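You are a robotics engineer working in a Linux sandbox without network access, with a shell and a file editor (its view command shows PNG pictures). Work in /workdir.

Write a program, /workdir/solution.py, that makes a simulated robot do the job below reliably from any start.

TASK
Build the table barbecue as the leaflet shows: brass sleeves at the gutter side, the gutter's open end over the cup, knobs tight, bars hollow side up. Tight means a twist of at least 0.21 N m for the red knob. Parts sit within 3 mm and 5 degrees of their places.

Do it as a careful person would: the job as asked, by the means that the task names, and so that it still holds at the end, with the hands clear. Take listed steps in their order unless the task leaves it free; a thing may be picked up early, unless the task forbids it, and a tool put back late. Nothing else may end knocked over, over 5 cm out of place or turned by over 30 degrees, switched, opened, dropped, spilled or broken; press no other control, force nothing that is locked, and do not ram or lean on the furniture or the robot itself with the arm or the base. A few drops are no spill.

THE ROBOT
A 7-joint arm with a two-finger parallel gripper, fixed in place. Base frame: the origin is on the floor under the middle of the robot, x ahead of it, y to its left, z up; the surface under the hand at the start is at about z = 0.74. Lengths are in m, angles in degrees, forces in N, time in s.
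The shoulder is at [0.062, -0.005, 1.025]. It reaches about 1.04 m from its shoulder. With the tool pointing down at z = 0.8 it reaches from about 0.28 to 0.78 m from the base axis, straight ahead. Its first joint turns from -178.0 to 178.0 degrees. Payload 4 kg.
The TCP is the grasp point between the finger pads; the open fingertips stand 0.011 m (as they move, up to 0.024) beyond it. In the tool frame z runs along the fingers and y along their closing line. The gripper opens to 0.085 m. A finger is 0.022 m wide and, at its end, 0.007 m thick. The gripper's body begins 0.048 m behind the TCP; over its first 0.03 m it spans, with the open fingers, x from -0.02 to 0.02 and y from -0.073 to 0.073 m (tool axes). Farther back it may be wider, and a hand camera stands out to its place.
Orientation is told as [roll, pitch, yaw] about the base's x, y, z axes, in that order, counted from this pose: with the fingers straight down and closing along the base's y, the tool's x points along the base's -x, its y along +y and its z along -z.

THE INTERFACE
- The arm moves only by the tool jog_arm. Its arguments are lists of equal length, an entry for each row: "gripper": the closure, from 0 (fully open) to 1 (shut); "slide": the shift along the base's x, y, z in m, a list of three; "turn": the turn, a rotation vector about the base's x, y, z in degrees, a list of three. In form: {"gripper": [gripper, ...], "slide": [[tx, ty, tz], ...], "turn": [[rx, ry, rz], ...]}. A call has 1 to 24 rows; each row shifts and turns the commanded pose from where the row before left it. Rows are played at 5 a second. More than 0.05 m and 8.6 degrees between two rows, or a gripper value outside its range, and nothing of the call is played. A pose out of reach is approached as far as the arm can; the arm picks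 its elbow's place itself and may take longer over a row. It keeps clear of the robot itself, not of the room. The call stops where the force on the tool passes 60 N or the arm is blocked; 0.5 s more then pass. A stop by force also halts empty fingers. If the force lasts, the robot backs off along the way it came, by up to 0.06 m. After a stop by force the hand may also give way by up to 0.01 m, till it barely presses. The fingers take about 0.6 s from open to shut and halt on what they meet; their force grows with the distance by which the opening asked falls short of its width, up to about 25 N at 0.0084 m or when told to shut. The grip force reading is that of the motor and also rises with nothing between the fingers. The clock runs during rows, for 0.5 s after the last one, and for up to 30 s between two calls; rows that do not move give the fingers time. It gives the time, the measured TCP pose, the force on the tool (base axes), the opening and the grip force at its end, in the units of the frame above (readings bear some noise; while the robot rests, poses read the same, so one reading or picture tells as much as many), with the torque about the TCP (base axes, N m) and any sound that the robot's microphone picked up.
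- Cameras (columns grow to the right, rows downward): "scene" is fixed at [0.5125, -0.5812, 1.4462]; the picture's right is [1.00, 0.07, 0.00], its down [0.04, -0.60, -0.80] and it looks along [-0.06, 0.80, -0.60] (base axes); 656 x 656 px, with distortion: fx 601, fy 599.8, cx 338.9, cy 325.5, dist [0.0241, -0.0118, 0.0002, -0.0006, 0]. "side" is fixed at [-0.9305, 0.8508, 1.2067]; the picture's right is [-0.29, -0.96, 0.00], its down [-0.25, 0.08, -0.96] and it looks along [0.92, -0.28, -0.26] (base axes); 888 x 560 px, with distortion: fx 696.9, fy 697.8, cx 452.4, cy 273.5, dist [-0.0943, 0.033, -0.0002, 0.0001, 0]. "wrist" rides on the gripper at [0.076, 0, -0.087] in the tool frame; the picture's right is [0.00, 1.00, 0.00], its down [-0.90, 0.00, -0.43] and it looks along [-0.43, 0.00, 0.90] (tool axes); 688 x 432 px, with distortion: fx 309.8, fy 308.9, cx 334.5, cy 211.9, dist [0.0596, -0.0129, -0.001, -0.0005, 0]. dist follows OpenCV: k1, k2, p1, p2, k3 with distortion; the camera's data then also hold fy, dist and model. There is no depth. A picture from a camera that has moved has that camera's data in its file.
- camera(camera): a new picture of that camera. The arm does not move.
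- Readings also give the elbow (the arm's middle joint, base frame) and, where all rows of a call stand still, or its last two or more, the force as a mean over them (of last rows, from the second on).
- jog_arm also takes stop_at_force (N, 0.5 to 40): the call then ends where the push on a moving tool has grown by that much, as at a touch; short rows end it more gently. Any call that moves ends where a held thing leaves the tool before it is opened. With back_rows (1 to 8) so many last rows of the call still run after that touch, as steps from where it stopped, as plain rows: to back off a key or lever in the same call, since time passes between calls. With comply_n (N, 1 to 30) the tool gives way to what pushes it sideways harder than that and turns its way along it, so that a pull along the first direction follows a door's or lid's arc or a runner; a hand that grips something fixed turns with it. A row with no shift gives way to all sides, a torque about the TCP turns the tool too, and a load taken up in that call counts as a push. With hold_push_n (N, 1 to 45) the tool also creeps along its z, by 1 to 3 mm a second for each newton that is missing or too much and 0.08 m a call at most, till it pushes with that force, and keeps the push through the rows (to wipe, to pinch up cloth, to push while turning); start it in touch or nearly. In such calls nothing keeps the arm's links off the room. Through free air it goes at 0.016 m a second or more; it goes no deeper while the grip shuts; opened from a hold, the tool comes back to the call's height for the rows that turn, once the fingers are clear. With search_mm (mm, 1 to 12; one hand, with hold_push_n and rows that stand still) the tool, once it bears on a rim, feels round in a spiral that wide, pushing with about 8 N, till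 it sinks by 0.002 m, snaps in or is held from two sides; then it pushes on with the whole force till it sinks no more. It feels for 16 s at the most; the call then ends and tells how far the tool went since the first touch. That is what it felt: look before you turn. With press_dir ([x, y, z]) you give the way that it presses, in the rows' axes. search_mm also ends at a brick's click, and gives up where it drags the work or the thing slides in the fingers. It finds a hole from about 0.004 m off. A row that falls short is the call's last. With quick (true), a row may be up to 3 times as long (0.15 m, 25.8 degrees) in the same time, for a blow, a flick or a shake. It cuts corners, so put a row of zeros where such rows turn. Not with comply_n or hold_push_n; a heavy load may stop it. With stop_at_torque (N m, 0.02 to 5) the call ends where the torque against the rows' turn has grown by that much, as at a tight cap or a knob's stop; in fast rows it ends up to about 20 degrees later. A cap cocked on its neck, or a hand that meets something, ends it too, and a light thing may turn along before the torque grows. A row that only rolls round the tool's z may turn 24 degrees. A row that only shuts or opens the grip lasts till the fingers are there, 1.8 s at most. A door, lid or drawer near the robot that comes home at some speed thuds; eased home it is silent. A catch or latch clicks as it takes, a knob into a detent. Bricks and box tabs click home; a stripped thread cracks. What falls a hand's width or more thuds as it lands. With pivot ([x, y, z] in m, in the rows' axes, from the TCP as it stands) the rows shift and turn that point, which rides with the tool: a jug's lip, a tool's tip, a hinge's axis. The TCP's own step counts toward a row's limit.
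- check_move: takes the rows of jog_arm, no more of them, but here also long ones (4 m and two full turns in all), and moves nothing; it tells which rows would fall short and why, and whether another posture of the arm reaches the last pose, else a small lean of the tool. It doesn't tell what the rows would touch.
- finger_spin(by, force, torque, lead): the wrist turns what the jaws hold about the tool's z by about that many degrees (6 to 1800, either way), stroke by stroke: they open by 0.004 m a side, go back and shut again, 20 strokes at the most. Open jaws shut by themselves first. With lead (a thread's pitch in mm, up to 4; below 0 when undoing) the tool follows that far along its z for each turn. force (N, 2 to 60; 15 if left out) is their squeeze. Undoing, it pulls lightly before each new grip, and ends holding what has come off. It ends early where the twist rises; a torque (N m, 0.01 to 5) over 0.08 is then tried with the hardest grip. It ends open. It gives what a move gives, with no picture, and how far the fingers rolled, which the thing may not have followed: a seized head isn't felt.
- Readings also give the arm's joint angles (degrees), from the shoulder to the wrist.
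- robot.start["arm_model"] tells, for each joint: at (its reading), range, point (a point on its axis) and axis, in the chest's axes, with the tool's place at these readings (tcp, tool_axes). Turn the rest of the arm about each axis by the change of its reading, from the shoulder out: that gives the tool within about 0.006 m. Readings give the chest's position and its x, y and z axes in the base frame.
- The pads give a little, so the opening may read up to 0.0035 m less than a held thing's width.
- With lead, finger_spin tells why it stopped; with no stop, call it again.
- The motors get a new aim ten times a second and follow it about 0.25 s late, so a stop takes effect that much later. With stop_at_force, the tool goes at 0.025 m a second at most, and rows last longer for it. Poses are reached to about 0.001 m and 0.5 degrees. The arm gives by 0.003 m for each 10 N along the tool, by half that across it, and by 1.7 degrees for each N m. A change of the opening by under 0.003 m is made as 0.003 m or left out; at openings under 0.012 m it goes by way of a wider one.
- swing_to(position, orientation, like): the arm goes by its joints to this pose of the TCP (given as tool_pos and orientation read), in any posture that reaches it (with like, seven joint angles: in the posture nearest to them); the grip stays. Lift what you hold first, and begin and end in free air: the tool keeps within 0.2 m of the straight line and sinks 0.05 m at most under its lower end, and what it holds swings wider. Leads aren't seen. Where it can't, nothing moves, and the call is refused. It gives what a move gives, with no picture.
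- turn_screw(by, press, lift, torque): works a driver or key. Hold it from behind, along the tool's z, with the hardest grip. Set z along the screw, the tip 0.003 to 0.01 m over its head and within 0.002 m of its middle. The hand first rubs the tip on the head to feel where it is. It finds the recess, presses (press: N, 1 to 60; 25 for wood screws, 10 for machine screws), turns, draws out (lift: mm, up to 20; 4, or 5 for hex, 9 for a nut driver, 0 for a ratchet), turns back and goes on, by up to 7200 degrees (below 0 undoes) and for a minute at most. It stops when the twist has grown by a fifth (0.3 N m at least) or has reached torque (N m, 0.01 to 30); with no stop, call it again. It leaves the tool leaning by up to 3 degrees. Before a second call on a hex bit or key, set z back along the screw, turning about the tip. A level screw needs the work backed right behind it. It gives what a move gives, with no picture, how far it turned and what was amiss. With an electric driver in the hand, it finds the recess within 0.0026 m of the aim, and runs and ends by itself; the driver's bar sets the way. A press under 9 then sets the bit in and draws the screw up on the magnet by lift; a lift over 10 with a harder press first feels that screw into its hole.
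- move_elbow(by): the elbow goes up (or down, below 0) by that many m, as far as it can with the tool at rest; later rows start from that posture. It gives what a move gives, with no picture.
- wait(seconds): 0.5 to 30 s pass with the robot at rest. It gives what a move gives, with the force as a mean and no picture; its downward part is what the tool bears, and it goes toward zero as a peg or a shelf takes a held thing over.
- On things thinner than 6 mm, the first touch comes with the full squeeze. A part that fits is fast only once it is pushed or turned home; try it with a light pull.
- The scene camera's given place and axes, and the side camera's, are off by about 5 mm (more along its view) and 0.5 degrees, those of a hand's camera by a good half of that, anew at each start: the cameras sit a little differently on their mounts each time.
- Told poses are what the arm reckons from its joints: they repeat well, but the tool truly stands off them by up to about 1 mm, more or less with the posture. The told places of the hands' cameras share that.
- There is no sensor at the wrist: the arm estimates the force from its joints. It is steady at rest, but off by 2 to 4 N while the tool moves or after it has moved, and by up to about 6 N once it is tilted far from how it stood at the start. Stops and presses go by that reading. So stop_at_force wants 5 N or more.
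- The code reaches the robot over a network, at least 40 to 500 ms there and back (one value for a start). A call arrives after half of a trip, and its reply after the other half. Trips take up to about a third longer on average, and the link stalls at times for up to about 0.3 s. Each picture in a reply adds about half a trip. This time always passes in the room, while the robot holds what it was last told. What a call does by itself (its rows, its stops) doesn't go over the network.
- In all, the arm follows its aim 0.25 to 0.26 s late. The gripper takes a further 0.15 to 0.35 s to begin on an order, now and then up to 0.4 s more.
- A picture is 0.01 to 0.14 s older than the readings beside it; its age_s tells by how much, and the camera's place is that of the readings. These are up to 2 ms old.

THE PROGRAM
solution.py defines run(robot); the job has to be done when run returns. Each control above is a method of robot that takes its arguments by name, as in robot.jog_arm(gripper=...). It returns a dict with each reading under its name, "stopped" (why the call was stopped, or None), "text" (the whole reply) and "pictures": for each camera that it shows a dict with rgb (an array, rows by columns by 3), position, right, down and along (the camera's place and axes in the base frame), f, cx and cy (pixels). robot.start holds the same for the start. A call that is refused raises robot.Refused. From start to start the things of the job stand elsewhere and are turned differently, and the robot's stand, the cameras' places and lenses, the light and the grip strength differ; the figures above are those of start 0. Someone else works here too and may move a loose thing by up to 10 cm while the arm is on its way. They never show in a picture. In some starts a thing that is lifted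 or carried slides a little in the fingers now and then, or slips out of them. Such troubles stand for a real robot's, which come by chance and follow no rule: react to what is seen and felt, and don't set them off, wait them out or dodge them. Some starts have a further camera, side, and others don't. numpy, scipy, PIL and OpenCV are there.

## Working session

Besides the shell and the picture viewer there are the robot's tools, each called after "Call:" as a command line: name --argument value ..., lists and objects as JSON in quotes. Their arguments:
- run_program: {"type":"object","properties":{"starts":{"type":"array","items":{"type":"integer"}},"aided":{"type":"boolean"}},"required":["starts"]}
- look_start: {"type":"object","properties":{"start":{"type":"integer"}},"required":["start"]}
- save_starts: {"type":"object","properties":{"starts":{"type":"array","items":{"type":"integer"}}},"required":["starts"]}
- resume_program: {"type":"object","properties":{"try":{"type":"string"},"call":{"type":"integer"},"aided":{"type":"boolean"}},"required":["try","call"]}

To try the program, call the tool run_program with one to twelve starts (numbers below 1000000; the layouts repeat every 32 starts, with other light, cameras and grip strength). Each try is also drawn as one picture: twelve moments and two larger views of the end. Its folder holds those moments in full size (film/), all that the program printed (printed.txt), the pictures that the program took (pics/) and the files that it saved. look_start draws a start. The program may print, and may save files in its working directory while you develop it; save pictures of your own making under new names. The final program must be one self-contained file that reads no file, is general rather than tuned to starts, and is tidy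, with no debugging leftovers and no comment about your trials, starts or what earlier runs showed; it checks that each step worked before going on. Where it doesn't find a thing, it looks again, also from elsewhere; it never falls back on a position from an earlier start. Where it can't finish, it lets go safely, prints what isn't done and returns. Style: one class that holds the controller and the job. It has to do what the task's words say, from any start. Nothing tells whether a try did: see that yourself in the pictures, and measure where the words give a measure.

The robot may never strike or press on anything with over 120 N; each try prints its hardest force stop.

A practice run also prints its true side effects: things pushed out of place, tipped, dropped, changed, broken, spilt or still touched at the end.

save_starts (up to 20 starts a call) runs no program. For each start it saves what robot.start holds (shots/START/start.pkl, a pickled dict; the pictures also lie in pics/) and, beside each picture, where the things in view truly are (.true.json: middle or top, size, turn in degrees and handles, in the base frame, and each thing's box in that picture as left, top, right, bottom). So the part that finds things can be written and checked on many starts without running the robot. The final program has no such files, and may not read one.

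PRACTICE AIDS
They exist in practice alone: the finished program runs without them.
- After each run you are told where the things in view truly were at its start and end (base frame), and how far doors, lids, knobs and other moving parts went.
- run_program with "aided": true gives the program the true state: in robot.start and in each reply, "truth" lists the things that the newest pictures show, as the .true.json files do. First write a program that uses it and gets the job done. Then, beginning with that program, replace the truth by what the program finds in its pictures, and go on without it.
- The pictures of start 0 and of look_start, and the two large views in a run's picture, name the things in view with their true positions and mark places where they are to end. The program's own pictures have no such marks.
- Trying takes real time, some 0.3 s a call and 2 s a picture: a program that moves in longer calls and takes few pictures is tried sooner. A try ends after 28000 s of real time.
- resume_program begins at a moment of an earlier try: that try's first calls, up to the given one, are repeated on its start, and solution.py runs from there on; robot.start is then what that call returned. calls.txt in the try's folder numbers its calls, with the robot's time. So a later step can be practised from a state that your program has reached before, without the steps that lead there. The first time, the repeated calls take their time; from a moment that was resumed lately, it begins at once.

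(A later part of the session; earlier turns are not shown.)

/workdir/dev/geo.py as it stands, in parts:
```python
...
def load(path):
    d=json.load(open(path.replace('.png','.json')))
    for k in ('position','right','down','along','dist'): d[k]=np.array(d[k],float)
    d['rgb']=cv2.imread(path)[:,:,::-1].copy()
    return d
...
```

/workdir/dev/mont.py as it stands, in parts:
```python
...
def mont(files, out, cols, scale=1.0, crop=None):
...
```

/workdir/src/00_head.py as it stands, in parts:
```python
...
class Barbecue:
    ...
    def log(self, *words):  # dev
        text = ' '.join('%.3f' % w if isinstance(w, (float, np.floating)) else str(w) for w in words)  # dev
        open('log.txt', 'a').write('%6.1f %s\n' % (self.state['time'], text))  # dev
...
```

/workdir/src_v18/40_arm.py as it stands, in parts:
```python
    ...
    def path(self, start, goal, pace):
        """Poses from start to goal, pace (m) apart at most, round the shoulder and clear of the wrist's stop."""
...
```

```bash
cd /workdir && awk '$1>=1432 && $1<=1460' runs/019_start61/log.txt | cut -c1-220 | head -12; awk '$1>=472 && $1<=490' runs/019_start70/log.txt | cut -c1-220 | head -12;  grep -E "twist|knob 0.*ridge|tight|STEP knob" runs/019_start44/log.txt | cut -c1-200
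```

```text
1432.8   base 0.713 1074 [0.4 0.1 -0.0 | -0.01 -0.01 0.00]
1432.8   placed 0.734 147 [0.7 -0.1 -0.1 | 0.30 0.35 0.00] 
1432.8 DONE 12 True [ 52.  46. -36.  61.  26.  80.  74.]
1432.8 STEP knob [135.0 -80.0 88.0 | 0.00 0.00 177.35] pitch 10 roll 0 cost 0.050 from [13.1 -285.1 0.0 | 0.00 0.00 1.34]
1437.2   recheck 0.639 84 [1.1 0.5 -0.0 | -0.00 0.00 -0.00] 0.000
1439.4   recheck 0.737 133 [-0.1 0.2 0.0 | 0.00 0.00 0.00] 0.000
1445.4   down -0.427 [0.4 -0.5 0.5 | -0.08 0.00 -0.09] [0.1, -0.6, 2.3]
1446.7   shut 27.500 36.600 [0.3, -0.6, 2.3]
1446.7   recheck 0.457 140 [0.1 0.1 0.0 | 0.00 -0.00 0.00] 0.000
1448.3   lifted None 27.500 [0.6, 0.3, 0.1] [0.17, -0.06, 0.07]
1450.4 NOTE travel stopped in row 8: the held thing left the tool; the commande [ 17.  34. -37. 111.  15.  41.  74.]
1450.4 FAILED 15.700 stopped in row 8: the held thing left the tool; the commanded pose is now the measured one held at [57.5 -211.9 78.7 | 0.30 -0.10 -179.72]
 472.4   base 0.611 908 [0.4 0.1 -1.1 | -0.01 -0.00 0.01]
 472.4   placed 0.882 359 [0.3 0.3 1.0 | -0.25 0.25 -0.10] 68.362
 472.4 DONE 9 True [ 18.  39. -52.  89.  23.  64.  62.]
 472.4 STEP knob [-135.0 80.0 98.0 | 0.00 0.00 -160.13] pitch 10 roll 0 cost 0.000 from [-123.4 -176.2 0.0 | 0.00 0.00 -0.00]
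 476.6   recheck 0.771 83 [1.3 -0.3 -0.0 | 0.00 0.00 0.00] 0.000
 478.4   recheck 0.679 135 [0.4 -0.0 0.0 | -0.00 0.00 0.00] 0.000
 484.2   down 0.145 [0.0 -0.7 -0.1 | 0.31 -0.10 -0.06] [-1.0, 1.3, -2.4]
 485.4   shut 26.800 22.400 [-0.9, 1.3, -2.1]
 485.4   recheck 0.567 129 [-0.5 0.7 0.0 | 0.00 0.00 -0.00] 0.000
 487.1   lifted None 26.800 [-1.3, 2.6, -2.6] [-0.34, -0.26, 0.15]
 488.8 NOTE travel stopped in row 5: the held thing left the tool; the commande [ 54.  28. -25. 111.  19.  34. -11.]
 488.8 FAILED 16.400 stopped in row 5: the held thing left the tool; the commanded pose is now the measured one held at [-123.0 -162.4 97.5 | 0.10 -0.10 124.98]
 470.5 STEP knob [-135.0 80.0 98.0 | 0.00 0.00 -173.38] pitch 10 roll 0 cost 0.000 from [-152.8 -210.8 0.0 | 0.00 0.00 -0.00]
 700.3   knob 0.661 [0.4 0.1 1.4 | -0.01 0.09 0.00] ridge 28.6
 709.8     twist 0.06 0.000 [ 0.06 -0.11 -0.13 -0.03 -0.2  -0.07] 27.200 14.600
 716.7   knob 0.660 [0.7 0.1 1.3 | 0.00 0.04 0.00] ridge 28.0
 727.9     twist 0.17 0.000 [ 0.17 -0.13  0.04 -0.03 -0.1  -0.12] 27.600 23.200
 735.5   knob 0.619 [0.7 -0.3 0.8 | 0.04 -0.01 0.00] ridge 20.9
 746.4     twist -0.01 0.000 [-0.01 -0.09 -0.14 -0.11 -0.29 -0.11] 27.200 22.500
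 751.5   knob 0.639 [0.9 -0.3 1.0 | 0.02 0.07 0.00] ridge 19.9
 762.3     twist 0.18 0.000 [ 0.18  0.03 -0.13 -0.08 -0.2  -0.12] 27.600 27.500
 770.0   knob 0.620 [0.7 -0.3 0.7 | 0.02 0.06 -0.00] ridge 13.5
 780.9     twist 0.25 0.020 [ 0.21  0.25  0.04 -0.12 -0.19 -0.24] 27.200 27.400
 788.9   knob 0.590 [1.1 -0.2 0.8 | 0.02 0.08 -0.00] ridge 13.0
 788.9   tight False
 792.3 STEP knob [135.0 80.0 98.0 | 0.00 0.00 144.54] pitch 10 roll 0 cost 0.448 from [94.0 -270.1 0.0 | -0.00 0.00 -0.00]
1044.7   knob 0.686 [0.9 -0.3 0.7 | -0.00 -0.03 -0.00] ridge 1.5
1054.4     twist 0.21 0.000 [-0.34 -0.15  0.21  0.13  0.01 -0.07] 28.000 15.700
1061.6   knob 0.692 [0.7 -0.5 0.0 | 0.01 0.02 -0.00] ridge 0.3
1071.5     twist 0.29 0.000 [-0.19  0.21  0.29  0.21  0.05 -0.01] 28.000 24.900
1078.4   knob 0.690 [1.2 -0.7 -0.3 | 0.03 -0.01 -0.00] ridge 27.7
1088.6     twist 0.44 0.000 [-0.22  0.44  0.39  0.26  0.21  0.33] 27.600 28.000
1095.6   knob 0.587 [0.8 -0.6 0.1 | -0.03 0.03 -0.00] ridge 18.1
1105.5     twist 0.36 0.000 [-0.27  0.29  0.36  0.26  0.33  0.11] 28.000 27.900
1111.6   knob 0.589 [0.8 -0.7 0.1 | -0.00 -0.01 0.00] ridge 18.1
1111.6   tight True
1115.2 STEP knob [-135.0 -80.0 88.0 | 0.00 0.00 -171.40] pitch 10 roll 0 cost 0.011 from [237.2 13.8 0.0 | -0.00 0.00 -0.00]
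1343.6   knob 0.600 [1.6 -0.8 0.5 | 0.06 0.06 -0.00] ridge 4.0
1353.0     twist 0.02 0.000 [-0.08 -0.28 -0.19 -0.01  0.02 -0.01] 26.800 12.600
1359.0   knob 0.583 [1.7 -0.6 0.9 | 0.01 0.06 -0.00] ridge 3.1
1369.4     twist 0.22 0.000 [ 0.14  0.05 -0.21  0.05  0.22  0.07] 26.000 16.500
1376.2   knob 0.563 [1.3 -0.5 1.4 | 0.01 0.02 0.00] ridge 27.1
1387.6     twist 0.33 0.000 [-0.02 -0.04 -0.3  -0.13 -0.04  0.33] 26.400 23.600
1395.5   knob 0.604 [1.3 -0.5 1.1 | 0.04 0.01 0.00] ridge 23.8
1405.9     twist 0.38 0.000 [-0.02 -0.26 -0.37  0.03  0.38  0.07] 25.600 27.100
1413.7   knob 0.530 [1.2 -0.7 0.8 | 0.04 0.02 0.00] ridge 16.5
1425.1     twist 0.46 0.000 [ 0.08 -0.15 -0.15  0.33  0.46  0.32] 26.400 27.500
1433.5   knob 0.582 [1.7 -0.5 1.0 | 0.03 0.02 0.00] ridge 14.9
1433.5   tight True
1436.9 STEP knob [135.0 -80.0 88.0 | 0.00 0.00 160.18] pitch 10 roll 0 cost 0.023 from [-0.0 -262.2 0.0 | 0.00 -0.00 0.00]
1670.6   knob 0.708 [1.5 -1.7 0.4 | 0.08 0.04 0.00] ridge 18.7
1680.6     twist 0.14 0.000 [ 0.14  0.04  0.04 -0.05 -0.01 -0.06] 27.200 14.800
1687.8   knob 0.688 [1.5 -1.5 0.7 | 0.09 0.01 0.00] ridge 18.2
1697.8     twist 0.31 0.000 [ 0.31  0.19  0.15  0.22 -0.07 -0.2 ] 27.600 23.700
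1705.2   knob 0.672 [1.5 -1.9 0.3 | 0.11 0.05 0.00] ridge 11.6
1715.3     twist 0.11 0.000 [ 0.07  0.11  0.06  0.04 -0.05 -0.28] 27.200 22.400
1720.9   knob 0.696 [1.4 -1.8 0.3 | 0.13 0.03 0.00] ridge 10.8
1731.5     twist 0.35 0.000 [ 0.3   0.35  0.17  0.02 -0.15 -0.01] 28.000 27.500
1739.0   knob 0.721 [1.3 -2.0 0.6 | 0.09 0.08 0.00] ridge 29.8
1750.1     twist 0.22 0.000 [-0.17 -0.32 -0.45 -0.18  0.22  0.22] 26.800 27.600
1757.8   knob 0.702 [1.6 -1.8 0.5 | 0.09 0.06 0.00] ridge 29.5
1757.8   tight False
```

```bash
cd /workdir && cat dev/x4.py; cut -c1-700 runs/012_start1/log.txt | tail -32
```

```text
def run(robot):
    b=resumed(robot,'/workdir/runs/011_start1/state9.pkl',1)
    step=b.steps()[12]
    part=[p for p in b.parts if p.kind=='knob']
    plans=[b.plan(p,step) for p in part]; plan=min(plans,key=lambda q:q.cost)
    plan.grip=b.grip_pose('knob',0.0)
    step.pose=b.shifted(step.pose,[0,0,0.009]); plan.goal=b.shifted(plan.goal,[0,0,0.009]); step.entry=0.001
    b.take(plan); b.put(plan,step)
    dump(b,'state.pkl')
    def st(tag): b.log(tag,b.show(b.tool@b.held.grip),b.state['force'],b.state['ft_torque'],b.state['stopped'])
    for i in range(6):
        b.move(b.shifted(b.aim,[0,0,-0.001])); st('down')
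        if b.state['force'][2]>7: break
    b.look()
    for i in range(8):
        r=robot.finger_spin(by=360,force=20,torque=0.25,lead=1.5); b.note(r); st('spin'); b.log(r['text'][:900] if i==0 else r['text'][-400:])
        v=b.look()
        f=b.fit(b.shapes['knob'],b.pose((b.tool@b.held.grip)[:3,3]),[v],[.001,.001,.004,.01,.01,0],(),(10,6,4,3,2)); b.log('knob',f.share,b.show(f.pose))
        if r['stopped']: break
fingers rolled: 360.0
strokes: 4
 595.1 knob 0.417 [-138.5 -80.7 86.9 | -0.10 0.25 45.29]
 628.9 spin [-139.0 -79.8 84.7 | 0.58 4.40 0.13] [1.2, -0.5, 0.0] [0.19, 0.02, 0.01] None
 628.9 278, 0.8557]
orientation: [-0.5, -2.4, 134.8]
force: [1.2, -0.5, 0.0]
mean force: [0.83, -0.7, -0.21]
ft_torque: [0.19, 0.02, 0.01]
gripper_width: 0.0389
gripper_force: 0.0
joint angles: [69.6, 36.4, 17.5, 94.4, -16.3, 50.8, -90.3]
elbow: [0.1532, 0.233, 1.362]
chest position: [-0.0001, 0.0001, 1.0249]
chest axes: [[1.0, 0.0, 0.0], [0.0, 1.0, 0.0], [0.0, 0.0, 1.0]]
fingers rolled: 360.0
strokes: 4
 628.9 knob 0.397 [-137.8 -80.8 86.0 | 0.09 -0.03 45.27]
 656.9 spin [-135.4 -81.9 83.7 | 2.68 1.49 79.11] [2.2, -0.9, 0.0] [0.12, 0.25, 0.08] the twist at the wrist rose to the torque asked for
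 656.9 0.9, 0.0]
mean force: [2.28, -0.57, 0.07]
ft_torque: [0.12, 0.25, 0.08]
gripper_width: 0.0389
gripper_force: 0.1
joint angles: [54.9, 36.0, -5.5, 94.1, 1.5, 48.4, -26.5]
elbow: [0.2061, 0.199, 1.3659]
chest position: [-0.0001, 0.0001, 1.0249]
chest axes: [[1.0, 0.0, 0.0], [0.0, 1.0, 0.0], [0.0, 0.0, 1.0]]
fingers rolled: 152.0
strokes: 4
stopped: the twist at the wrist rose to the torque asked for
 656.9 knob 0.431 [-134.3 -81.4 87.6 | 0.02 0.10 45.27]
```

```bash
cd /workdir && cat dev/x5.py dev/x6.py dev/x7.py | cut -c1-220; for r in 013 014 015; do echo == $r; wc -l runs/${r}_start1/log.txt; done
```

```text
def run(robot):
    b=resumed(robot,'/workdir/runs/012_start1/state.pkl',1,1-0.0145/0.085)
    b.trace=False
    def st(tag): b.log(tag,'w %.1f'%(b.width/MM),b.show(b.tool),'wt %.0f'%(b.wrist_turn(b.tool)/DEG),'lag %.1f'%(wrap(b.yaw_and_lean(b.tool)[0]-b.yaw_and_lean(b.aim)[0])/DEG),b.state['force'],b.state['ft_torque'],b.state
    st('start')
    centre=b.tool[:3,3].copy()
    def at(wt,z=0): return b.hand_pose(centre+[0,0,z],b.bearing(centre)-math.pi+wt*DEG)
    def sweep(a0,a1,step,z0=0,z1=0,**o):
        n=max(1,math.ceil(abs(a1-a0)/step))
        return b.play([at(a0+(a1-a0)*k/n,z0+(z1-z0)*k/n) for k in range(1,n+1)],**o)
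    a=b.wrist_turn(b.tool)/DEG
    total=0
    b.move(at(a,-0.001)); st('eased')
    if a>-80:
        sweep(a,-120,8,-0.001,-0.0013,stop_at_torque=0.2); total+=a+120; st('first'); a=b.wrist_turn(b.tool)/DEG
    for k in range(14):
        b.set_opening(0.038)
        z=-0.0065
        b.move(at(a,z))
        try: sweep(a,120,24,z,z)
        except robot.Refused as e: b.log('refused',e); b.aim=b.tool.copy(); sweep(a,120,8,z,z)
        b.set_opening(0.015); st('gripped')
        stop=sweep(120,-120,16 if k<5 else 8,z,z,stop_at_torque=0.2); a=b.wrist_turn(b.tool)/DEG; total+=120-a
        st('turned %d'%total)
        if stop: break
    b.look()
    dump(b,'state.pkl')
    for k in range(30):
        if a<-140: break
        sweep(a,a-3,8,z,z); a-=3; st('step')
        if k==0: b.log(b.state['text'])
        if k%5==4: b.look()
def run(robot):
    b=resumed(robot,'/workdir/runs/011_start1/state9.pkl',1)
    b.trace=False; b.probe=True
    b.install(b.steps()[10])
    dump(b,'state.pkl')
    L=b.last
    def st(tag): b.log(tag,'w %.1f'%(b.width/MM),b.show(b.tool@np.linalg.inv(L.grip)),'lag %.1f'%(wrap(b.yaw_and_lean(b.tool)[0]-b.yaw_and_lean(b.aim)[0])/DEG),b.state['force'],b.state['ft_torque'],b.state['stopped'])
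    st('stopped'); b.log(b.state['text'])
    def phase():
        v=b.look()
        f=max((b.fit(b.shapes['knob'],b.pose(L.foot,a*DEG),[v],[.001,.001,.001,.01,.01,.2],(),(8,5,3,2,1.5)) for a in (0,10,20)),key=lambda f:f.share)
        b.log('   phase %.1f'%(b.yaw_of(np.linalg.inv(b.base.pose)@f.pose)/DEG%30),f.share,b.show(f.pose))
    phase()
    for k in range(25):
        b.play([b.pose(b.aim[:3,3],turn=Rot.from_euler('z',-2*DEG).as_matrix()@b.aim[:3,:3])]); st('step')
        if 'crack' in b.state['text'] or 'sound' in b.state['text']: b.log(b.state['text'][-300:])
        if k%3==2: phase()
def run(robot):
    b=resumed(robot,'/workdir/runs/014_start1/state.pkl',1,1-0.016/0.085)
    b.trace=False
    nominal=b.pose([0.0764,0,-0.08675],turn=b.mount[:3,:3])
    step=b.steps()[10]; seat=(b.base.pose@step.local)[:3,3]
    grip=b.grip_pose('knob',0.0); part=min((p for p in b.parts if p.kind=='knob'),key=lambda p:np.linalg.norm(p.pose[:3,3]-seat))
    foot=(b.tool@np.linalg.inv(grip))[:3,3]
    _,yaw,length=b.stroke(seat,grip,b.things(but=part))
    def st(tag): b.log(tag,'w %.1f'%(b.width/MM),b.show(b.tool@np.linalg.inv(grip)),'lag %.1f'%(wrap(b.yaw_and_lean(b.tool)[0]-b.yaw_and_lean(b.aim)[0])/DEG),b.state['force'],b.state['ft_torque'],b.state['stopped'])
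    def phase():
        v=b.look()
        f=max((b.fit(b.shapes['knob'],b.pose(foot,a*DEG),[v],[.001,.001,.001,.01,.01,.2],(),(8,5,3,2,1.5)) for a in (0,10,20)),key=lambda f:f.share)
        b.log('   phase %.1f'%(b.yaw_of(np.linalg.inv(b.base.pose)@f.pose)/DEG%30),f.share,b.show(f.pose),'delta',(((v.told@np.linalg.inv(nominal))-b.tool)[:3,3]/MM).round(1))
    offset=(b.aim-b.tool)[:3,3]
    for k in range(12):
        b.set_opening(0.04)
        start=b.pose(foot,yaw)@grip
        b.move(b.shifted(start,offset)); b.settle(start,.5*MM,offset); offset=(b.aim-start)[:3,3]
        phase()
        n=22; sink=THREAD_PITCH/2*UP
        b.closure=1-0.016/0.085
        stop=b.play([b.pose(foot+offset-t*sink,yaw-t*length)@grip for t in np.arange(n+1)/n],stop_at_torque=0.35)
        st('stroke'); phase()
        foot[2]=max(seat[2],foot[2]-THREAD_PITCH/2)
        if stop: break
    for k in range(24):
        b.play([b.pose(b.aim[:3,3],turn=Rot.from_euler('z',-2*DEG).as_matrix()@b.aim[:3,:3])]); st('step')
        if 'crack' in b.state['text'] or 'sound' in b.state['text']: b.log(b.state['text'][-300:])
        if k%2==1: phase()
    b.log([k for k in b.state])
== 013
24 runs/013_start1/log.txt
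== 014
78 runs/014_start1/log.txt
== 015
73 runs/015_start1/log.txt
```

```bash
cd /workdir && cut -c1-250 runs/013_start1/log.txt; echo; cut -c1-200 runs/015_start1/log.txt | tail -52
```

```text
 437.0 start w 27.6 [-136.6 -80.1 131.2 | 179.70 -1.50 179.98] wt 74 lag 0.0 [0.5, -1.2, 6.7] [0.06, 0.07, 0.08] None None
 437.7 eased w 27.6 [-137.2 -80.1 131.1 | -179.90 -0.30 -179.92] wt 74 lag 0.1 [-0.3, -2.0, 8.1] [0.12, 0.06, 0.08] None None
 444.7 first w 27.1 [-134.8 -79.8 126.9 | -179.60 -0.30 -14.32] wt -120 lag 0.2 [2.5, -3.1, 2.4] [0.02, 0.05, 0.1] None None
 452.0 gripped w 28.1 [-135.7 -81.6 120.7 | -179.60 0.10 -134.52] wt 120 lag -0.0 [0.8, -3.8, 1.2] [0.06, 0.18, 0.06] None None
 456.7 turned 434 w 28.1 [-132.4 -80.4 120.2 | -179.70 -0.30 -15.02] wt -120 lag 0.0 [4.5, -6.6, -0.3] [-0.04, 0.21, -0.01] None None
 457.6 step w 28.1 [-132.5 -80.4 120.3 | -179.80 -0.50 -17.82] wt -123 lag 0.0 [8.0, -10.3, -7.0] [0.03, -0.03, -0.03] None None
 457.6 time: 457.6
tool_pos: [0.3081, 0.4265, 0.8603]
orientation: [-0.2, 0.5, 116.9]
force: [8.0, -10.3, -7.0]
ft_torque: [0.03, -0.03, -0.03]
gripper_width: 0.0281
gripper_force: 44.3
joint angles: [95.1, 48.7, 62.1, 93.9, -45.7, 66.4, -84.7]
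elbow: [0.0399, 0.3189, 1.2981]
joints allow a turn about the tool's z of: [100.0, -350.0]
chest position: [0.0002, -0.0, 1.0249]
chest axes: [[1.0, 0.0, -0.0003], [0.0, 1.0, 0.0001], [0.0003, -0.0001, 1.0]]
 458.3 step w 28.1 [-136.6 -79.1 120.1 | -179.80 -0.10 -20.52] wt -126 lag 0.0 [12.6, -6.5, -18.3] [0.05, -0.05, -0.01] None None
 459.1 step w 28.1 [-138.0 -78.5 120.3 | -179.80 0.00 -23.32] wt -129 lag 0.2 [11.3, -5.6, -17.5] [0.0, -0.27, -0.02] None None
 459.8 step w 28.1 [-138.1 -78.7 120.3 | -179.80 0.00 -26.22] wt -132 lag 0.3 [10.4, -5.4, -15.6] [0.06, -0.13, 0.05] None None
 460.6 step w 28.1 [-138.1 -78.8 120.3 | -179.80 0.10 -29.22] wt -135 lag 0.3 [10.2, -5.1, -15.8] [0.07, -0.11, 0.05] None None
 461.5 step w 28.1 [-138.2 -78.9 120.3 | -179.80 0.10 -32.72] wt -138 lag -0.2 [8.9, -5.3, -15.8] [0.03, -0.02, -0.02] None None
 462.3 step w 28.1 [-138.3 -78.9 120.3 | -179.90 0.10 -35.42] wt -141 lag 0.1 [9.6, -5.4, -16.3] [0.07, -0.18, -0.01] None None

 622.5    phase 15.2 0.666 [-134.4 80.1 98.7 | -0.08 0.29 45.17] delta [-0.4 -0.4  0.2]
 627.8 stroke w 25.9 [-134.7 80.3 98.6 | 0.30 -0.10 13.88] lag 2.3 [3.0, -1.0, -1.4] [0.06, 0.13, 0.75] None
 627.8    phase 7.0 0.694 [-136.3 79.2 99.0 | 0.00 -0.03 67.00] delta [-0.6 -0.2  0.2]
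 637.4    phase 7.2 0.673 [-134.4 79.8 98.3 | 0.18 0.32 67.24] delta [-0.6 -0.5  0.1]
 642.9 stroke w 26.9 [-133.2 80.8 96.9 | 0.00 -0.20 12.88] lag 1.3 [3.6, 0.4, -2.5] [0.06, -0.03, 0.06] None
 642.9    phase 26.6 0.649 [-136.3 78.9 98.9 | -0.01 -0.09 56.56] delta [-1.2 -0.5 -0. ]
 652.6    phase 28.0 0.649 [-134.3 79.9 98.4 | 0.06 0.26 57.95] delta [-0.7 -0.2  0.3]
 658.1 stroke w 26.9 [-133.5 80.4 96.7 | 0.10 0.10 12.68] lag 1.1 [3.1, 0.8, 0.0] [-0.1, 0.22, 0.06] None
 658.1    phase 26.6 0.605 [-136.4 78.9 99.0 | -0.15 -0.10 56.61] delta [-0.9  0.1  0.2]
 667.6    phase 27.2 0.629 [-134.3 80.1 98.4 | 0.10 0.25 57.16] delta [-0.5 -0.2  0.2]
 673.0 stroke w 27.1 [-132.2 80.9 96.7 | 0.10 0.00 12.88] lag 1.3 [0.9, -3.1, -0.7] [0.47, -0.05, 0.03] None
 673.0    phase 26.0 0.654 [-136.4 79.1 99.0 | -0.05 -0.04 55.97] delta [-1.   0.   0.2]
 682.5    phase 26.8 0.653 [-134.3 80.0 98.3 | 0.14 0.25 56.77] delta [-0.5 -0.3 -0.1]
 687.9 stroke w 27.1 [-134.6 80.1 96.8 | 0.10 0.10 13.28] lag 1.7 [0.8, 1.1, -0.5] [0.04, 0.27, 0.2] None
 687.9    phase 26.0 0.720 [-136.3 78.9 98.8 | 0.00 -0.12 55.97] delta [-0.5 -0.1  0.1]
 688.9 step w 26.9 [-134.5 80.1 96.7 | 0.10 0.20 11.18] lag 1.6 [1.5, 2.1, 0.9] [-0.42, 0.45, 0.01] None
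 690.5 step w 26.9 [-134.3 80.0 96.7 | 0.00 0.20 9.08] lag 1.5 [2.0, 0.6, 0.5] [-0.16, 0.27, -0.01] None
 690.5    phase 25.5 0.578 [-136.5 79.1 98.9 | 0.04 -0.11 55.55] delta [-0.7 -0.   0.1]
 692.1 step w 26.4 [-134.1 80.0 96.8 | -0.00 0.20 6.88] lag 1.3 [0.3, 0.5, 0.9] [-0.51, 0.18, -0.13] None
 693.1 step w 25.9 [-134.0 80.0 96.9 | -0.00 0.10 5.68] lag 2.1 [0.1, -2.4, -1.2] [0.49, -0.13, 0.25] None
 693.1    phase 11.5 0.276 [-133.6 79.4 98.0 | 0.05 -0.10 71.51] delta [-0.8 -0.   0.2]
 694.0 step w 25.7 [-134.2 79.9 96.9 | -0.10 0.10 3.98] lag 2.4 [1.2, -0.7, -1.7] [-0.07, 0.07, 0.62] None
 694.8 step w 25.9 [-134.2 79.9 97.0 | -0.10 0.10 2.58] lag 3.0 [0.9, -1.5, -0.4] [-0.02, 0.14, 0.84] None
 694.8    phase 25.0 0.696 [-136.7 79.2 98.8 | -0.07 -0.06 55.05] delta [-0.6  0.1 -0.1]
 695.7 step w 25.9 [-134.3 79.8 97.0 | -0.10 0.10 0.98] lag 3.4 [1.9, -0.5, -2.0] [-0.24, 0.43, 0.91] None
 696.5 step w 26.4 [-134.4 79.8 97.0 | -0.10 0.10 -1.42] lag 3.0 [0.7, -1.3, -2.5] [0.08, -0.17, 0.78] None
 696.5    phase 24.8 0.666 [-136.2 79.2 99.2 | 0.04 -0.18 54.76] delta [-0.5 -0.   0.1]
 697.4 step w 26.9 [-134.4 79.7 97.0 | -0.20 0.10 -3.42] lag 3.0 [0.7, -1.0, -4.1] [0.09, -0.17, 0.66] None
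 698.2 step w 26.9 [-134.4 79.7 96.9 | -0.20 0.10 -5.52] lag 2.9 [0.5, -0.8, -5.0] [-0.03, 0.02, 0.8] None
 698.2    phase 20.7 0.416 [-135.6 79.8 99.3 | -0.11 -0.09 50.70] delta [-0.7  0.   0.2]
 699.1 step w 27.1 [-134.6 79.7 96.9 | -0.20 0.10 -7.62] lag 2.8 [-0.3, -1.5, -3.7] [0.08, -0.35, 0.72] None
 699.9 step w 27.1 [-134.5 79.6 96.8 | -0.20 0.10 -9.72] lag 2.7 [0.4, -0.8, -4.0] [-0.02, -0.1, 0.75] None
 699.9    phase 23.4 0.649 [-136.4 79.5 99.2 | 0.06 -0.09 53.37] delta [-0.6  0.2  0. ]
 700.8 step w 27.6 [-134.3 79.6 96.8 | -0.20 0.00 -11.52] lag 2.9 [1.0, -0.7, -3.6] [-0.06, 0.06, 0.73] None
 701.5 step w 27.6 [-134.4 79.5 96.8 | -0.20 -0.00 -13.62] lag 2.8 [1.5, -1.4, -4.5] [0.16, -0.08, 0.59] None
 701.5    phase 23.6 0.636 [-136.7 79.3 98.8 | 0.07 -0.10 53.65] delta [-0.7 -0.   0. ]
 702.5 step w 27.6 [-134.6 79.5 96.8 | -0.20 0.00 -15.82] lag 2.6 [0.7, -1.8, -2.6] [0.01, -0.03, 0.7] None
 703.2 step w 28.1 [-134.6 79.6 96.8 | -0.20 0.00 -17.92] lag 2.5 [0.7, -0.7, -3.1] [-0.09, -0.08, 0.64] None
 703.2    phase 24.5 0.620 [-136.5 79.1 98.9 | 0.01 -0.12 54.55] delta [-0.9 -0.1 -0.1]
 704.1 step w 28.1 [-134.7 79.5 96.8 | -0.20 0.00 -19.92] lag 2.5 [1.0, -0.3, -2.9] [-0.14, 0.3, 0.57] None
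 704.9 step w 28.1 [-134.7 79.5 96.7 | -0.20 0.00 -22.02] lag 2.4 [0.2, -1.9, -2.4] [0.14, -0.08, 0.53] None
 704.9    phase 23.2 0.678 [-136.8 79.5 98.8 | 0.06 -0.14 53.17] delta [-0.6  0.1  0.1]
 705.8 step w 28.1 [-134.8 79.4 96.8 | -0.20 0.00 -24.12] lag 2.3 [1.7, -0.8, -4.3] [0.06, 0.14, 0.47] None
 706.6 step w 27.6 [-134.8 79.6 96.8 | -0.10 0.00 -26.22] lag 2.2 [2.4, -0.6, -4.2] [0.02, 0.17, 0.39] None
 706.6    phase 23.1 0.671 [-136.4 79.6 99.1 | 0.00 -0.06 53.11] delta [-0.5  0.1  0. ]
 707.5 step w 27.6 [-134.8 79.7 97.0 | -0.20 0.00 -28.52] lag 1.9 [-0.9, 0.8, -3.4] [-0.2, 0.08, 0.41] None
 708.2 step w 27.6 [-134.5 79.6 97.0 | -0.20 0.10 -30.32] lag 2.1 [-1.9, -0.1, -4.9] [0.09, -0.16, 0.29] None
 708.2    phase 22.6 0.635 [-136.4 79.7 99.1 | -0.00 0.01 52.59] delta [-0.8 -0.  -0.1]
 709.1 step w 27.1 [-134.3 79.4 97.0 | -0.10 -0.20 -32.62] lag 1.8 [0.3, 0.5, -4.5] [-0.14, 0.15, 0.31] None
 709.9 step w 27.1 [-134.3 79.3 97.0 | 0.00 0.00 -34.52] lag 1.9 [0.0, 0.1, -4.7] [-0.07, 0.03, 0.31] None
 709.9    phase 22.8 0.682 [-136.5 79.6 98.7 | 0.17 -0.07 52.83] delta [-0.8 -0.1 -0.4]
 709.9 ['stopped', 'text', 'time', 'tool_pos', 'orientation', 'force', 'ft_torque', 'gripper_width', 'gripper_force', 'joint angles', 'elbow', "joints allow a turn about the tool's z of", 'chest posit
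```

```bash
cd /workdir && ls runs/019_start70/pics | tail -5; ls runs/019_start70/pics | wc -l; grep -n -B3 -A12 "488.8 s" runs/019_start70/calls.txt | tr '\n' ';'; echo; grep -n -B3 -A12 "1450.4 s" runs/019_start61/calls.txt | tr '\n' ';'; cat dev/mont.py; ls runs/019_start70/film; grep -E " knob 0\.[0-9]+ 0\." runs/019_start70/log.txt | sed -n 5,40p | cut -c1-100
```

```text
765_wrist.png
767_scene.json
767_scene.png
768_wrist.json
768_wrist.png
432
326-326 485.4 s jog_arm;327-327 485.5 s camera;328-328 487.1 s jog_arm;329:329 488.8 s jog_arm;330-330 490.0 s jog_arm;331-331 491.2 s jog_arm;332-332 492.7 s jog_arm;333-333 492.9 s camera;334-334 493.1 s camera;335-335 496.2 s jog_arm;336-336 496.3 s camera;337-337 499.6 s jog_arm;338-338 499.8 s camera;339-339 503.1 s jog_arm;340-340 503.2 s camera;341-341 513.9 s jog_arm;
833-833 1446.7 s jog_arm;834-834 1446.8 s camera;835-835 1448.3 s jog_arm;836:836 1450.4 s jog_arm;837-837 1451.6 s jog_arm;838-838 1452.9 s jog_arm;839-839 1454.4 s jog_arm;840-840 1454.5 s camera;841-841 1454.7 s camera;842-842 1457.2 s jog_arm;843-843 1457.3 s camera;844-844 1460.5 s jog_arm;845-845 1460.6 s camera;846-846 1463.8 s jog_arm;847-847 1463.9 s camera;848-848 1470.9 s jog_arm;import cv2, sys, numpy as np
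def mont(files, out, cols, scale=1.0, crop=None):
    ims=[]
    for f in files:
        im=cv2.imread(f) if isinstance(f,str) else f
        if crop: im=im[crop[1]:crop[3],crop[0]:crop[2]]
        im=cv2.resize(im,None,fx=scale,fy=scale,interpolation=cv2.INTER_AREA if scale<1 else cv2.INTER_CUBIC)
        ims.append(im)
    h=max(i.shape[0] for i in ims); w=max(i.shape[1] for i in ims)
    rows=(len(ims)+cols-1)//cols
    M=np.zeros((rows*h,cols*w,3),np.uint8)
    for k,i in enumerate(ims):
        M[(k//cols)*h:(k//cols)*h+i.shape[0],(k%cols)*w:(k%cols)*w+i.shape[1]]=i
    cv2.imwrite(out,M)
00_0s.png
01_66s.png
02_123s.png
03_179s.png
04_275s.png
05_436s.png
06_652s.png
07_861s.png
08_993s.png
09_1076s.png
10_1200s.png
11_1294s.png
  77.0     knob 0.658 0.692 441 [123.5 -263.1 0.0 | 0.00 -0.00 -0.00]
 503.1     knob 0.484 0.295 299 [-161.5 -175.7 -0.0 | 0.00 0.00 0.00]
 531.6     knob 0.632 0.618 316 [326.3 -15.8 0.0 | -0.00 0.00 -0.00]
 531.6     knob 0.630 0.559 292 [123.2 -262.4 0.0 | 0.00 -0.00 0.00]
 531.6     knob 0.596 0.679 286 [8.5 -267.6 0.0 | -0.00 0.00 0.00]
 531.6     knob 0.419 0.324 445 [-162.5 -174.8 -0.0 | 0.00 0.00 0.00]
 558.9     knob 0.664 0.521 434 [124.4 -263.2 0.0 | 0.00 -0.00 -0.00]
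 558.9     knob 0.652 0.568 269 [326.4 -16.4 0.0 | -0.00 0.00 -0.00]
 558.9     knob 0.619 0.587 444 [7.7 -267.2 0.0 | 0.00 -0.00 -0.00]
 558.9     knob 0.399 0.389 446 [-162.5 -174.9 -0.0 | 0.00 0.00 -0.00]
 873.9     knob 0.456 0.314 312 [-162.6 -175.3 0.0 | -0.00 -0.00 -0.00]
 900.9     knob 0.615 0.585 287 [122.8 -262.5 0.0 | -0.00 0.00 -0.00]
 900.9     knob 0.612 0.663 287 [8.3 -267.9 0.0 | -0.00 -0.00 -0.00]
 900.9     knob 0.414 0.303 444 [-162.6 -175.4 0.0 | 0.00 -0.00 0.00]
 928.5     knob 0.659 0.552 434 [124.6 -263.7 0.0 | 0.00 0.00 -0.00]
 928.5     knob 0.624 0.567 446 [7.8 -267.4 0.0 | 0.00 0.00 -0.00]
 928.5     knob 0.395 0.408 440 [-162.4 -175.3 -0.0 | 0.00 0.00 -0.00]
 953.1     knob 0.452 0.314 310 [-162.2 -175.5 -0.0 | 0.00 -0.00 0.00]
 980.1     knob 0.625 0.572 291 [123.0 -262.5 0.0 | 0.00 -0.00 0.00]
 980.1     knob 0.614 0.686 290 [8.2 -267.6 0.0 | -0.00 0.00 -0.00]
 980.1     knob 0.419 0.336 444 [-162.5 -175.1 -0.0 | -0.00 -0.00 0.00]
1005.4     knob 0.455 0.297 310 [-162.2 -175.7 -0.0 | 0.00 -0.00 0.00]
1034.1     knob 0.616 0.596 291 [122.8 -262.5 0.0 | 0.00 0.00 0.00]
1034.1     knob 0.605 0.693 288 [8.4 -267.7 0.0 | -0.00 0.00 0.00]
1034.1     knob 0.419 0.326 444 [-162.1 -175.3 -0.0 | 0.00 0.00 0.00]
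1061.5     knob 0.657 0.534 435 [124.8 -263.8 0.0 | 0.00 0.00 0.00]
1061.5     knob 0.628 0.583 444 [7.7 -267.2 0.0 | 0.00 0.00 -0.00]
1061.5     knob 0.399 0.393 440 [-162.3 -175.3 -0.0 | 0.00 0.00 -0.00]
1085.7     knob 0.464 0.320 307 [-162.8 -175.4 0.0 | -0.00 0.00 -0.00]
1113.1     knob 0.623 0.559 291 [122.8 -262.6 0.0 | -0.00 0.00 -0.00]
1113.1     knob 0.608 0.697 286 [8.2 -267.8 0.0 | 0.00 0.00 0.00]
1113.1     knob 0.426 0.305 446 [-162.1 -175.5 0.0 | 0.00 0.00 0.00]
1140.7     knob 0.662 0.561 434 [124.4 -263.7 0.0 | 0.00 0.00 -0.00]
1140.7     knob 0.625 0.612 443 [7.6 -267.3 0.0 | 0.00 0.00 0.00]
1140.7     knob 0.409 0.368 442 [-162.5 -175.2 -0.0 | 0.00 0.00 -0.00]
1165.4     knob 0.459 0.353 306 [-162.7 -175.2 0.0 | 0.00 -0.00 -0.00]
```

```bash
cd /workdir && ls runs/019_start70/pics | grep -E "^(32[5-9]|33[0-9]|34[0-2])_.*png"; ls runs/019_start61/pics | grep -E "^(83[3-9]|84[0-8])_.*png"; python - <<'E'
import sys; sys.path.insert(0,'dev')
from mont import mont
import glob
def pick(d,ns): return [f for n in ns for f in glob.glob('runs/%s/pics/%03d_wrist.png'%(d,n))]
mont(pick('019_start70',[327,334,336,338])+pick('019_start61',[834,841,843,845]),'v/m1.png',2,0.75)
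E
```

```text
326_wrist.png
328_wrist.png
338_wrist.png
```

View /workdir/v/m1.png

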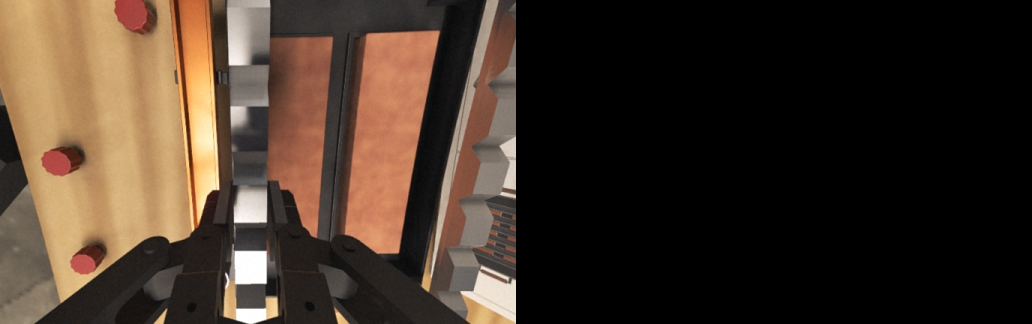

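```bash
cd /workdir && cat > dev/pk.py <<'E'
import glob,re,os
def pics(d):
    """(time, file) of the pictures of camera calls"""
    cams=[float(l.split()[1]) for l in open('/workdir/runs/%s/calls.txt'%d) if l.split()[-1]=='camera']
    fs=sorted((f for f in glob.glob('/workdir/runs/%s/pics/*.png'%d) if not os.path.basename(f).startswith('000_')),key=lambda f:int(os.path.basename(f).split('_')[0]))
    assert len(cams)==len(fs),(len(cams),len(fs))
    return list(zip(cams,fs))
def between(d,a,b,cam='wrist'): return [f for t,f in pics(d) if a<=t<=b and cam in f]
E
python - <<'E'
import sys; sys.path.insert(0,'dev')
from mont import mont
from pk import *
a=between('019_start70',485,504); b=between('019_start61',1446,1464); print(a,b)
mont(a[1:5]+b[1:5],'v/m1.png',2,0.8)
E
```

```text
['/workdir/runs/019_start70/pics/365_wrist.png', '/workdir/runs/019_start70/pics/372_wrist.png', '/workdir/runs/019_start70/pics/374_wrist.png', '/workdir/runs/019_start70/pics/376_wrist.png', '/workdir/runs/019_start70/pics/378_wrist.png'] ['/workdir/runs/019_start61/pics/891_wrist.png', '/workdir/runs/019_start61/pics/898_wrist.png', '/workdir/runs/019_start61/pics/900_wrist.png', '/workdir/runs/019_start61/pics/902_wrist.png', '/workdir/runs/019_start61/pics/904_wrist.png']
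```

View /workdir/v/m1.png

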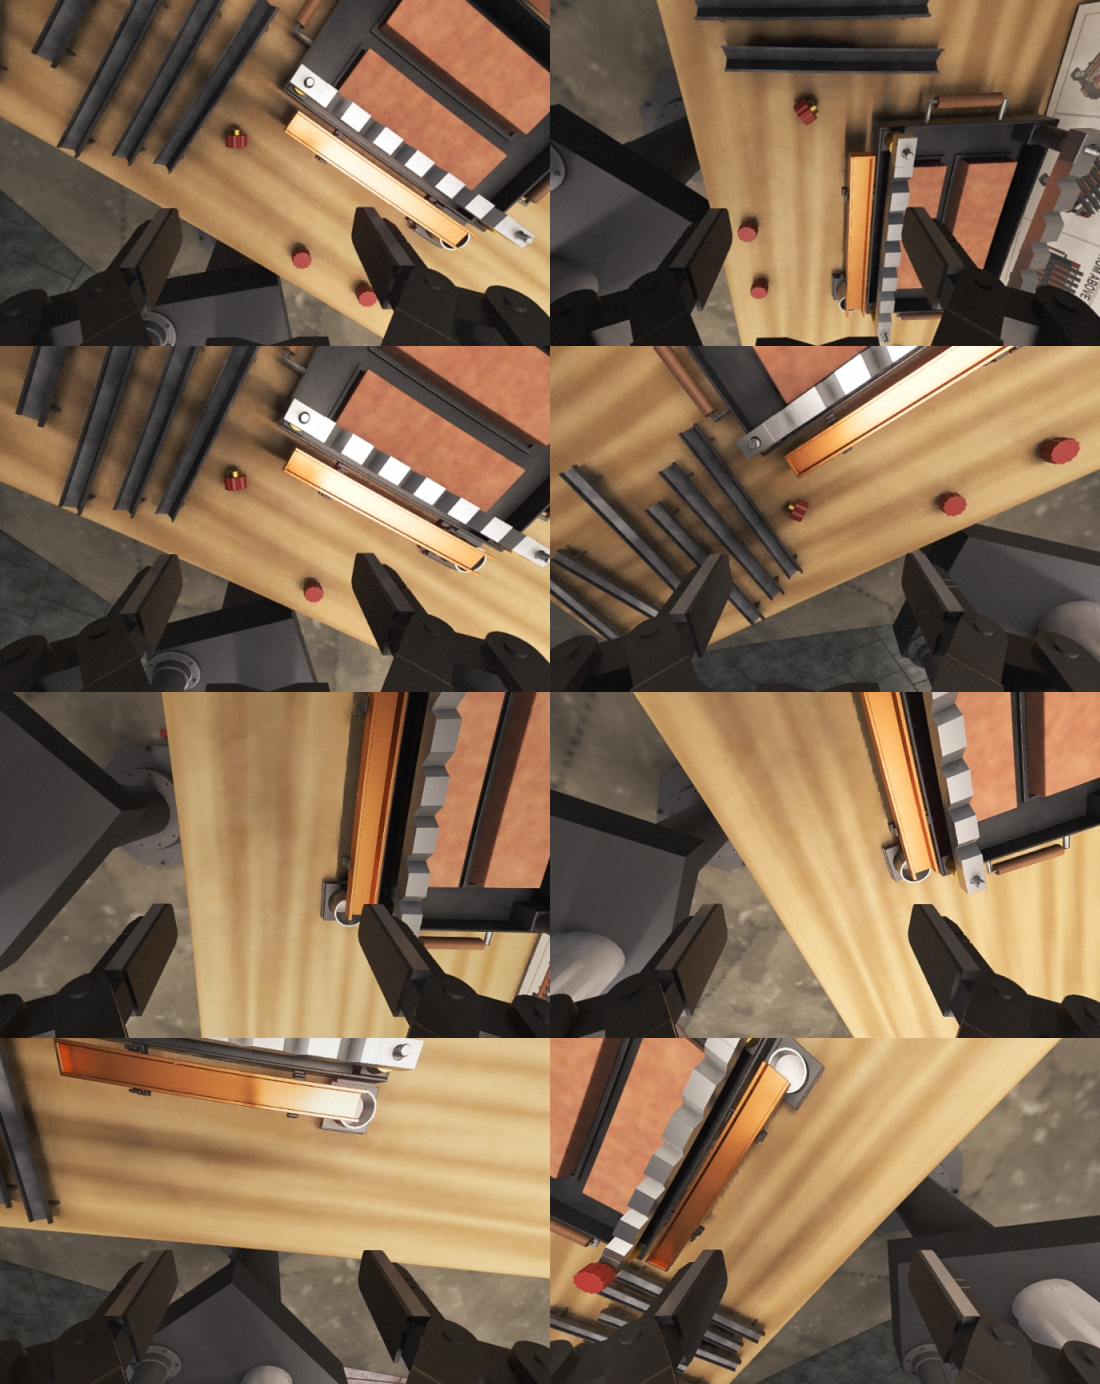

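```bash
cd /workdir && cat > dev/bars.py <<'E'
import sys,json,numpy as np,re
for d in sys.argv[1:]:
    j=json.load(open('/workdir/runs/%s/end.json'%d)); B=np.linalg.inv(np.array(j['base']))
    P=lambda n:[(B@np.r_[t['centre'],1])[:3]*1000 for t in j['truth'] if n in t['name']]
    ref=P('sleeve'); W=[np.array([np.sign(p[0])*135,np.sign(p[1])*80]) for p in ref]
    A=np.vstack([[[1,0,-w[1]],[0,1,w[0]]] for w in W]); y=np.concatenate([p[:2]-w for p,w in zip(ref,W)]); s=np.linalg.lstsq(A,y,rcond=None)[0]
    c=lambda p:p[:2]-[s[0]-s[2]*p[1],s[1]+s[2]*p[0]]
    bars=sorted(P('bar'),key=lambda p:p[0])
    L=open('/workdir/runs/%s/log.txt'%d).read().split('STEP ')[1:]; seen={}
    for blk in L:
        if blk.startswith('bar'):
            x=round(float(blk.split('[')[1].split()[0])); yaw=float(blk.split('|')[1].split(']')[0].split()[2]); m=re.findall(r'placed \S+ \S+ \[(\S+)',blk)
            if m: seen[x]='%s%s'%(m[0],'' if yaw>0 else '*')
    print(d[-7:],'bars y',[round(c(p)[1],1) for p in bars if p[2]>60],'seen',list(seen.values()),'gutter',(c(P('gutter')[0])-[0,-116]).round(1),'cup',(c(P('cup')[0])-[131.6,-120]).round(1),'bricks',[(c(p)-[0,np.sign(p[1])*40.4]).round(1).tolist() for p in P('brick')])
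E
python dev/bars.py 018_start{7,17,22} 019_start{35,41,61,63,70,44,62,34} | sed 's/np.float64//g; s/[()'"'"']//g'; awk '$1>=246 && $1<=330' runs/019_start61/log.txt | grep -v -E "variant|  base" | cut -c1-170 | head -40
```

```text
_start7 bars y [-0.3, -0.5, -0.6, -0.8, -1.6, 0.3] seen [-0.3, 0.1, 0.2, -0.2, -0.5, 1.2] gutter [1.7 0.7] cup [ 0.2 -0. ] bricks [[-0.2, -0.6], [-0.6, -1.5]]
start17 bars y [-2.4, -0.9, -0.8, -0.7, 0.1, 0.2] seen [0.7, 1.5, 0.6, 1.2, 0.1, 0.3] gutter [-0.5  1.1] cup [-0.5 -0.8] bricks [[-0.1, -0.4], [0.8, 1.9]]
start22 bars y [-1.4, 0.1, -0.4, -0.3, 0.6, 0.7] seen [-0.1, 1.3, 0.1, 0.2, 1.7, 1.1] gutter [1.5 1.1] cup [0.7 0.7] bricks [[0.2, 1.0], [0.5, -0.3]]
start35 bars y [0.2, -0.3, -0.1, -0.6, 0.3, -0.2] seen [0.4, 0.6, -0.0, -0.3, 0.6, -0.2] gutter [2.  0.7] cup [1.2 0.5] bricks [[0.5, -0.8], [0.2, 0.1]]
start41 bars y [1.1, 0.2, 0.4, 0.6, 0.8, 1.9] seen [1.3, 0.2, 0.5, -0.3, 1.2, 1.1] gutter [-1.   0.5] cup [0.4 1.1] bricks [[0.3, 0.1], [0.7, -0.1]]
start61 bars y [] seen [] gutter [ 2.1 -1. ] cup [ 0.1 -0.2] bricks [[-0.5, 1.8], [-1.0, 0.2]]
start63 bars y [-0.3, 0.0, 1.1, 1.4, -0.4, 0.7] seen [1.8, 0.8, 1.2, 2.0, 0.7, 0.0] gutter [0.8 1.3] cup [-0.6  0.7] bricks [[-0.5, -1.0], [-0.5, 1.3]]
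start70 bars y [] seen [] gutter [-0.6 -0.3] cup [0.1 0.3] bricks [[0.0, 1.2], [-1.5, 1.0]]
start44 bars y [-2.7, -1.2, -1.8, -0.3, -0.9, 0.5] seen [-1.4, 0.3, -0.4, 0.3, -0.1, -0.6] gutter [ 0.2 -0.3] cup [-0.5  0.4] bricks [[-0.8, 1.0], [0.1, 0.4]]
start62 bars y [-0.9, -1.5, -0.0, -2.1, 0.8, 0.2] seen [0.5, 0.8, 1.3, -0.3, 0.9, 0.2] gutter [2.  0.7] cup [-0.2  0. ] bricks [[1.0, 0.6], [1.1, -0.6]]
start34 bars y [0.6, -0.6, -0.3, -0.0, 0.2, -0.2] seen [1.2, 0.1, 0.3, 0.1, 1.1, -0.9] gutter [-0.1  0.6] cup [ 1.2 -0.2] bricks [[0.8, -0.1], [1.0, 0.4]]
 246.0 NOTE follow 0.785 [0.2 -0.4 -0.0 | -0.00 -0.00 0.01]
 246.0 NOTE askew ['0.43/1560', '0.43/1568', '0.32/1595']
 246.0     gutter 0.407 0.752 1557 [-40.0 -135.2 -0.0 | 0.00 0.00 -1.28]
 246.0     gutter 0.197 0.241 1232 [-37.7 -114.8 -0.0 | -0.00 -0.00 10.06]
 246.0     gutter 0.186 0.168 1546 [-38.1 -154.4 0.0 | -0.00 0.00 167.88]
 246.0     gutter 0.130 0.081 1561 [-49.1 -171.1 0.0 | -0.00 -0.00 157.64]
 246.0     gutter 0.127 0.147 740 [-46.3 -96.3 -0.0 | 0.00 -0.00 22.88]
 246.0     gutter 0.126 0.141 1528 [54.7 -155.3 0.0 | -0.00 -0.00 169.19]
 246.0    gutter way [np.float64(1.3), np.float64(12.4)]
 246.0     knob 0.691 0.722 439 [-122.6 -289.3 0.0 | 0.00 -0.00 0.00]
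 246.0     knob 0.618 0.700 441 [4.4 -281.9 0.0 | 0.00 0.00 0.00]
 246.0     knob 0.595 0.720 442 [105.6 -240.1 0.0 | 0.00 0.00 0.00]
 246.0     brass sleeve 0.603 0.851 346 [-42.3 -242.7 0.0 | 0.00 0.00 -0.00]
 246.0     brass sleeve 0.566 0.919 337 [-149.2 -238.3 0.0 | 0.00 0.00 0.00]
 246.0     black sleeve 0.672 0.969 383 [50.9 -290.8 0.0 | -0.00 -0.00 -0.00]
 246.0     black sleeve 0.337 0.103 384 [50.6 -308.1 0.0 | -0.00 -0.00 0.00]
 246.0 rescan {}
 246.0 STEP gutter [-50.0 -150.0 0.0 | 0.00 0.00 180.00] pitch 15 roll 0 cost 1.724 from [-40.9 -135.2 -0.0 | 0.00 -0.00 178.58]
 266.6   recheck 0.861 527 [2.2 -0.4 -0.0 | 0.00 0.00 0.03] 20.128
 268.9   recheck 0.842 363 [-0.2 -0.2 -0.0 | 0.00 -0.00 0.03] 0.000
 274.1   down -2.411 [-0.9 -0.5 2.2 | -0.04 0.04 0.08] [0.9, -0.1, 2.4]
 275.4   shut 25.900 37.300 [-0.1, -1.5, 2.4]
 276.8   lifted None 25.900 [0.1, 1.5, -15.9] [-0.2, -0.11, -0.16]
 279.5   held 0.627 331 [-0.1 -0.7 -9.0 | 0.10 -0.02 0.51] px 9.904 0.000
 283.3   held 0.581 331 [-0.0 -0.1 -0.3 | -0.05 -0.26 0.05] px 0.342 0.000
 287.0   over [-0.1 0.1 6.0 | -0.01 -0.18 0.23] [0.3, 0.3, -0.1]
 288.3   set -1.318 [0.1 -0.0 -1.3 | -0.01 -0.38 -0.27] [-0.8, 2.0, 2.9] None
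 292.6 STEP gutter [0.0 -116.0 50.0 | 0.00 0.00 0.00] pitch 15 roll 0 cost 0.528 from [-50.0 -150.0 0.0 | 0.00 0.00 180.00]
 294.5   recheck 0.793 539 [-0.6 0.4 -0.0 | -0.00 -0.00 -1.48] 10.588
 296.9   recheck 0.820 382 [-0.1 -0.3 -0.0 | -0.00 -0.00 -0.33] 0.000
 302.6   down -0.127 [-0.1 -0.8 0.1 | 0.38 -0.20 -0.28] [0.3, 0.2, 0.1]
 303.9   shut 25.900 36.400 [0.6, -0.2, 0.5]
 305.3   lifted None 25.900 [0.4, 0.2, -2.6] [0.07, -0.02, 0.17]
 313.1   held 0.801 316 [0.0 -0.0 1.1 | 0.22 -0.29 -0.43] px 1.653 0.000
 315.7   held 0.811 316 [0.0 -0.0 1.1 | 0.33 0.17 -0.44] px 1.731 0.000
 319.8   over [0.0 0.8 10.2 | 0.00 0.00 -0.24] [3.1, 4.4, -1.0]
 322.8   set 3.952 [-0.2 0.9 3.9 | -0.09 0.40 0.03] [2.9, 1.2, 0.9] stopped in row 3: the force on the tool changed by as much as was asked; the commanded pose now lies o
 322.8   held 0.767 316 [0.1 -0.1 0.3 | 0.34 2.31 -0.66] px 2.461 0.000
 324.4   borne [2.5, 0.6, 7.2] None []
 324.4   set 3.758 [-0.1 0.8 3.7 | 0.10 0.50 -0.02] [2.5, 0.6, 7.2] None
```

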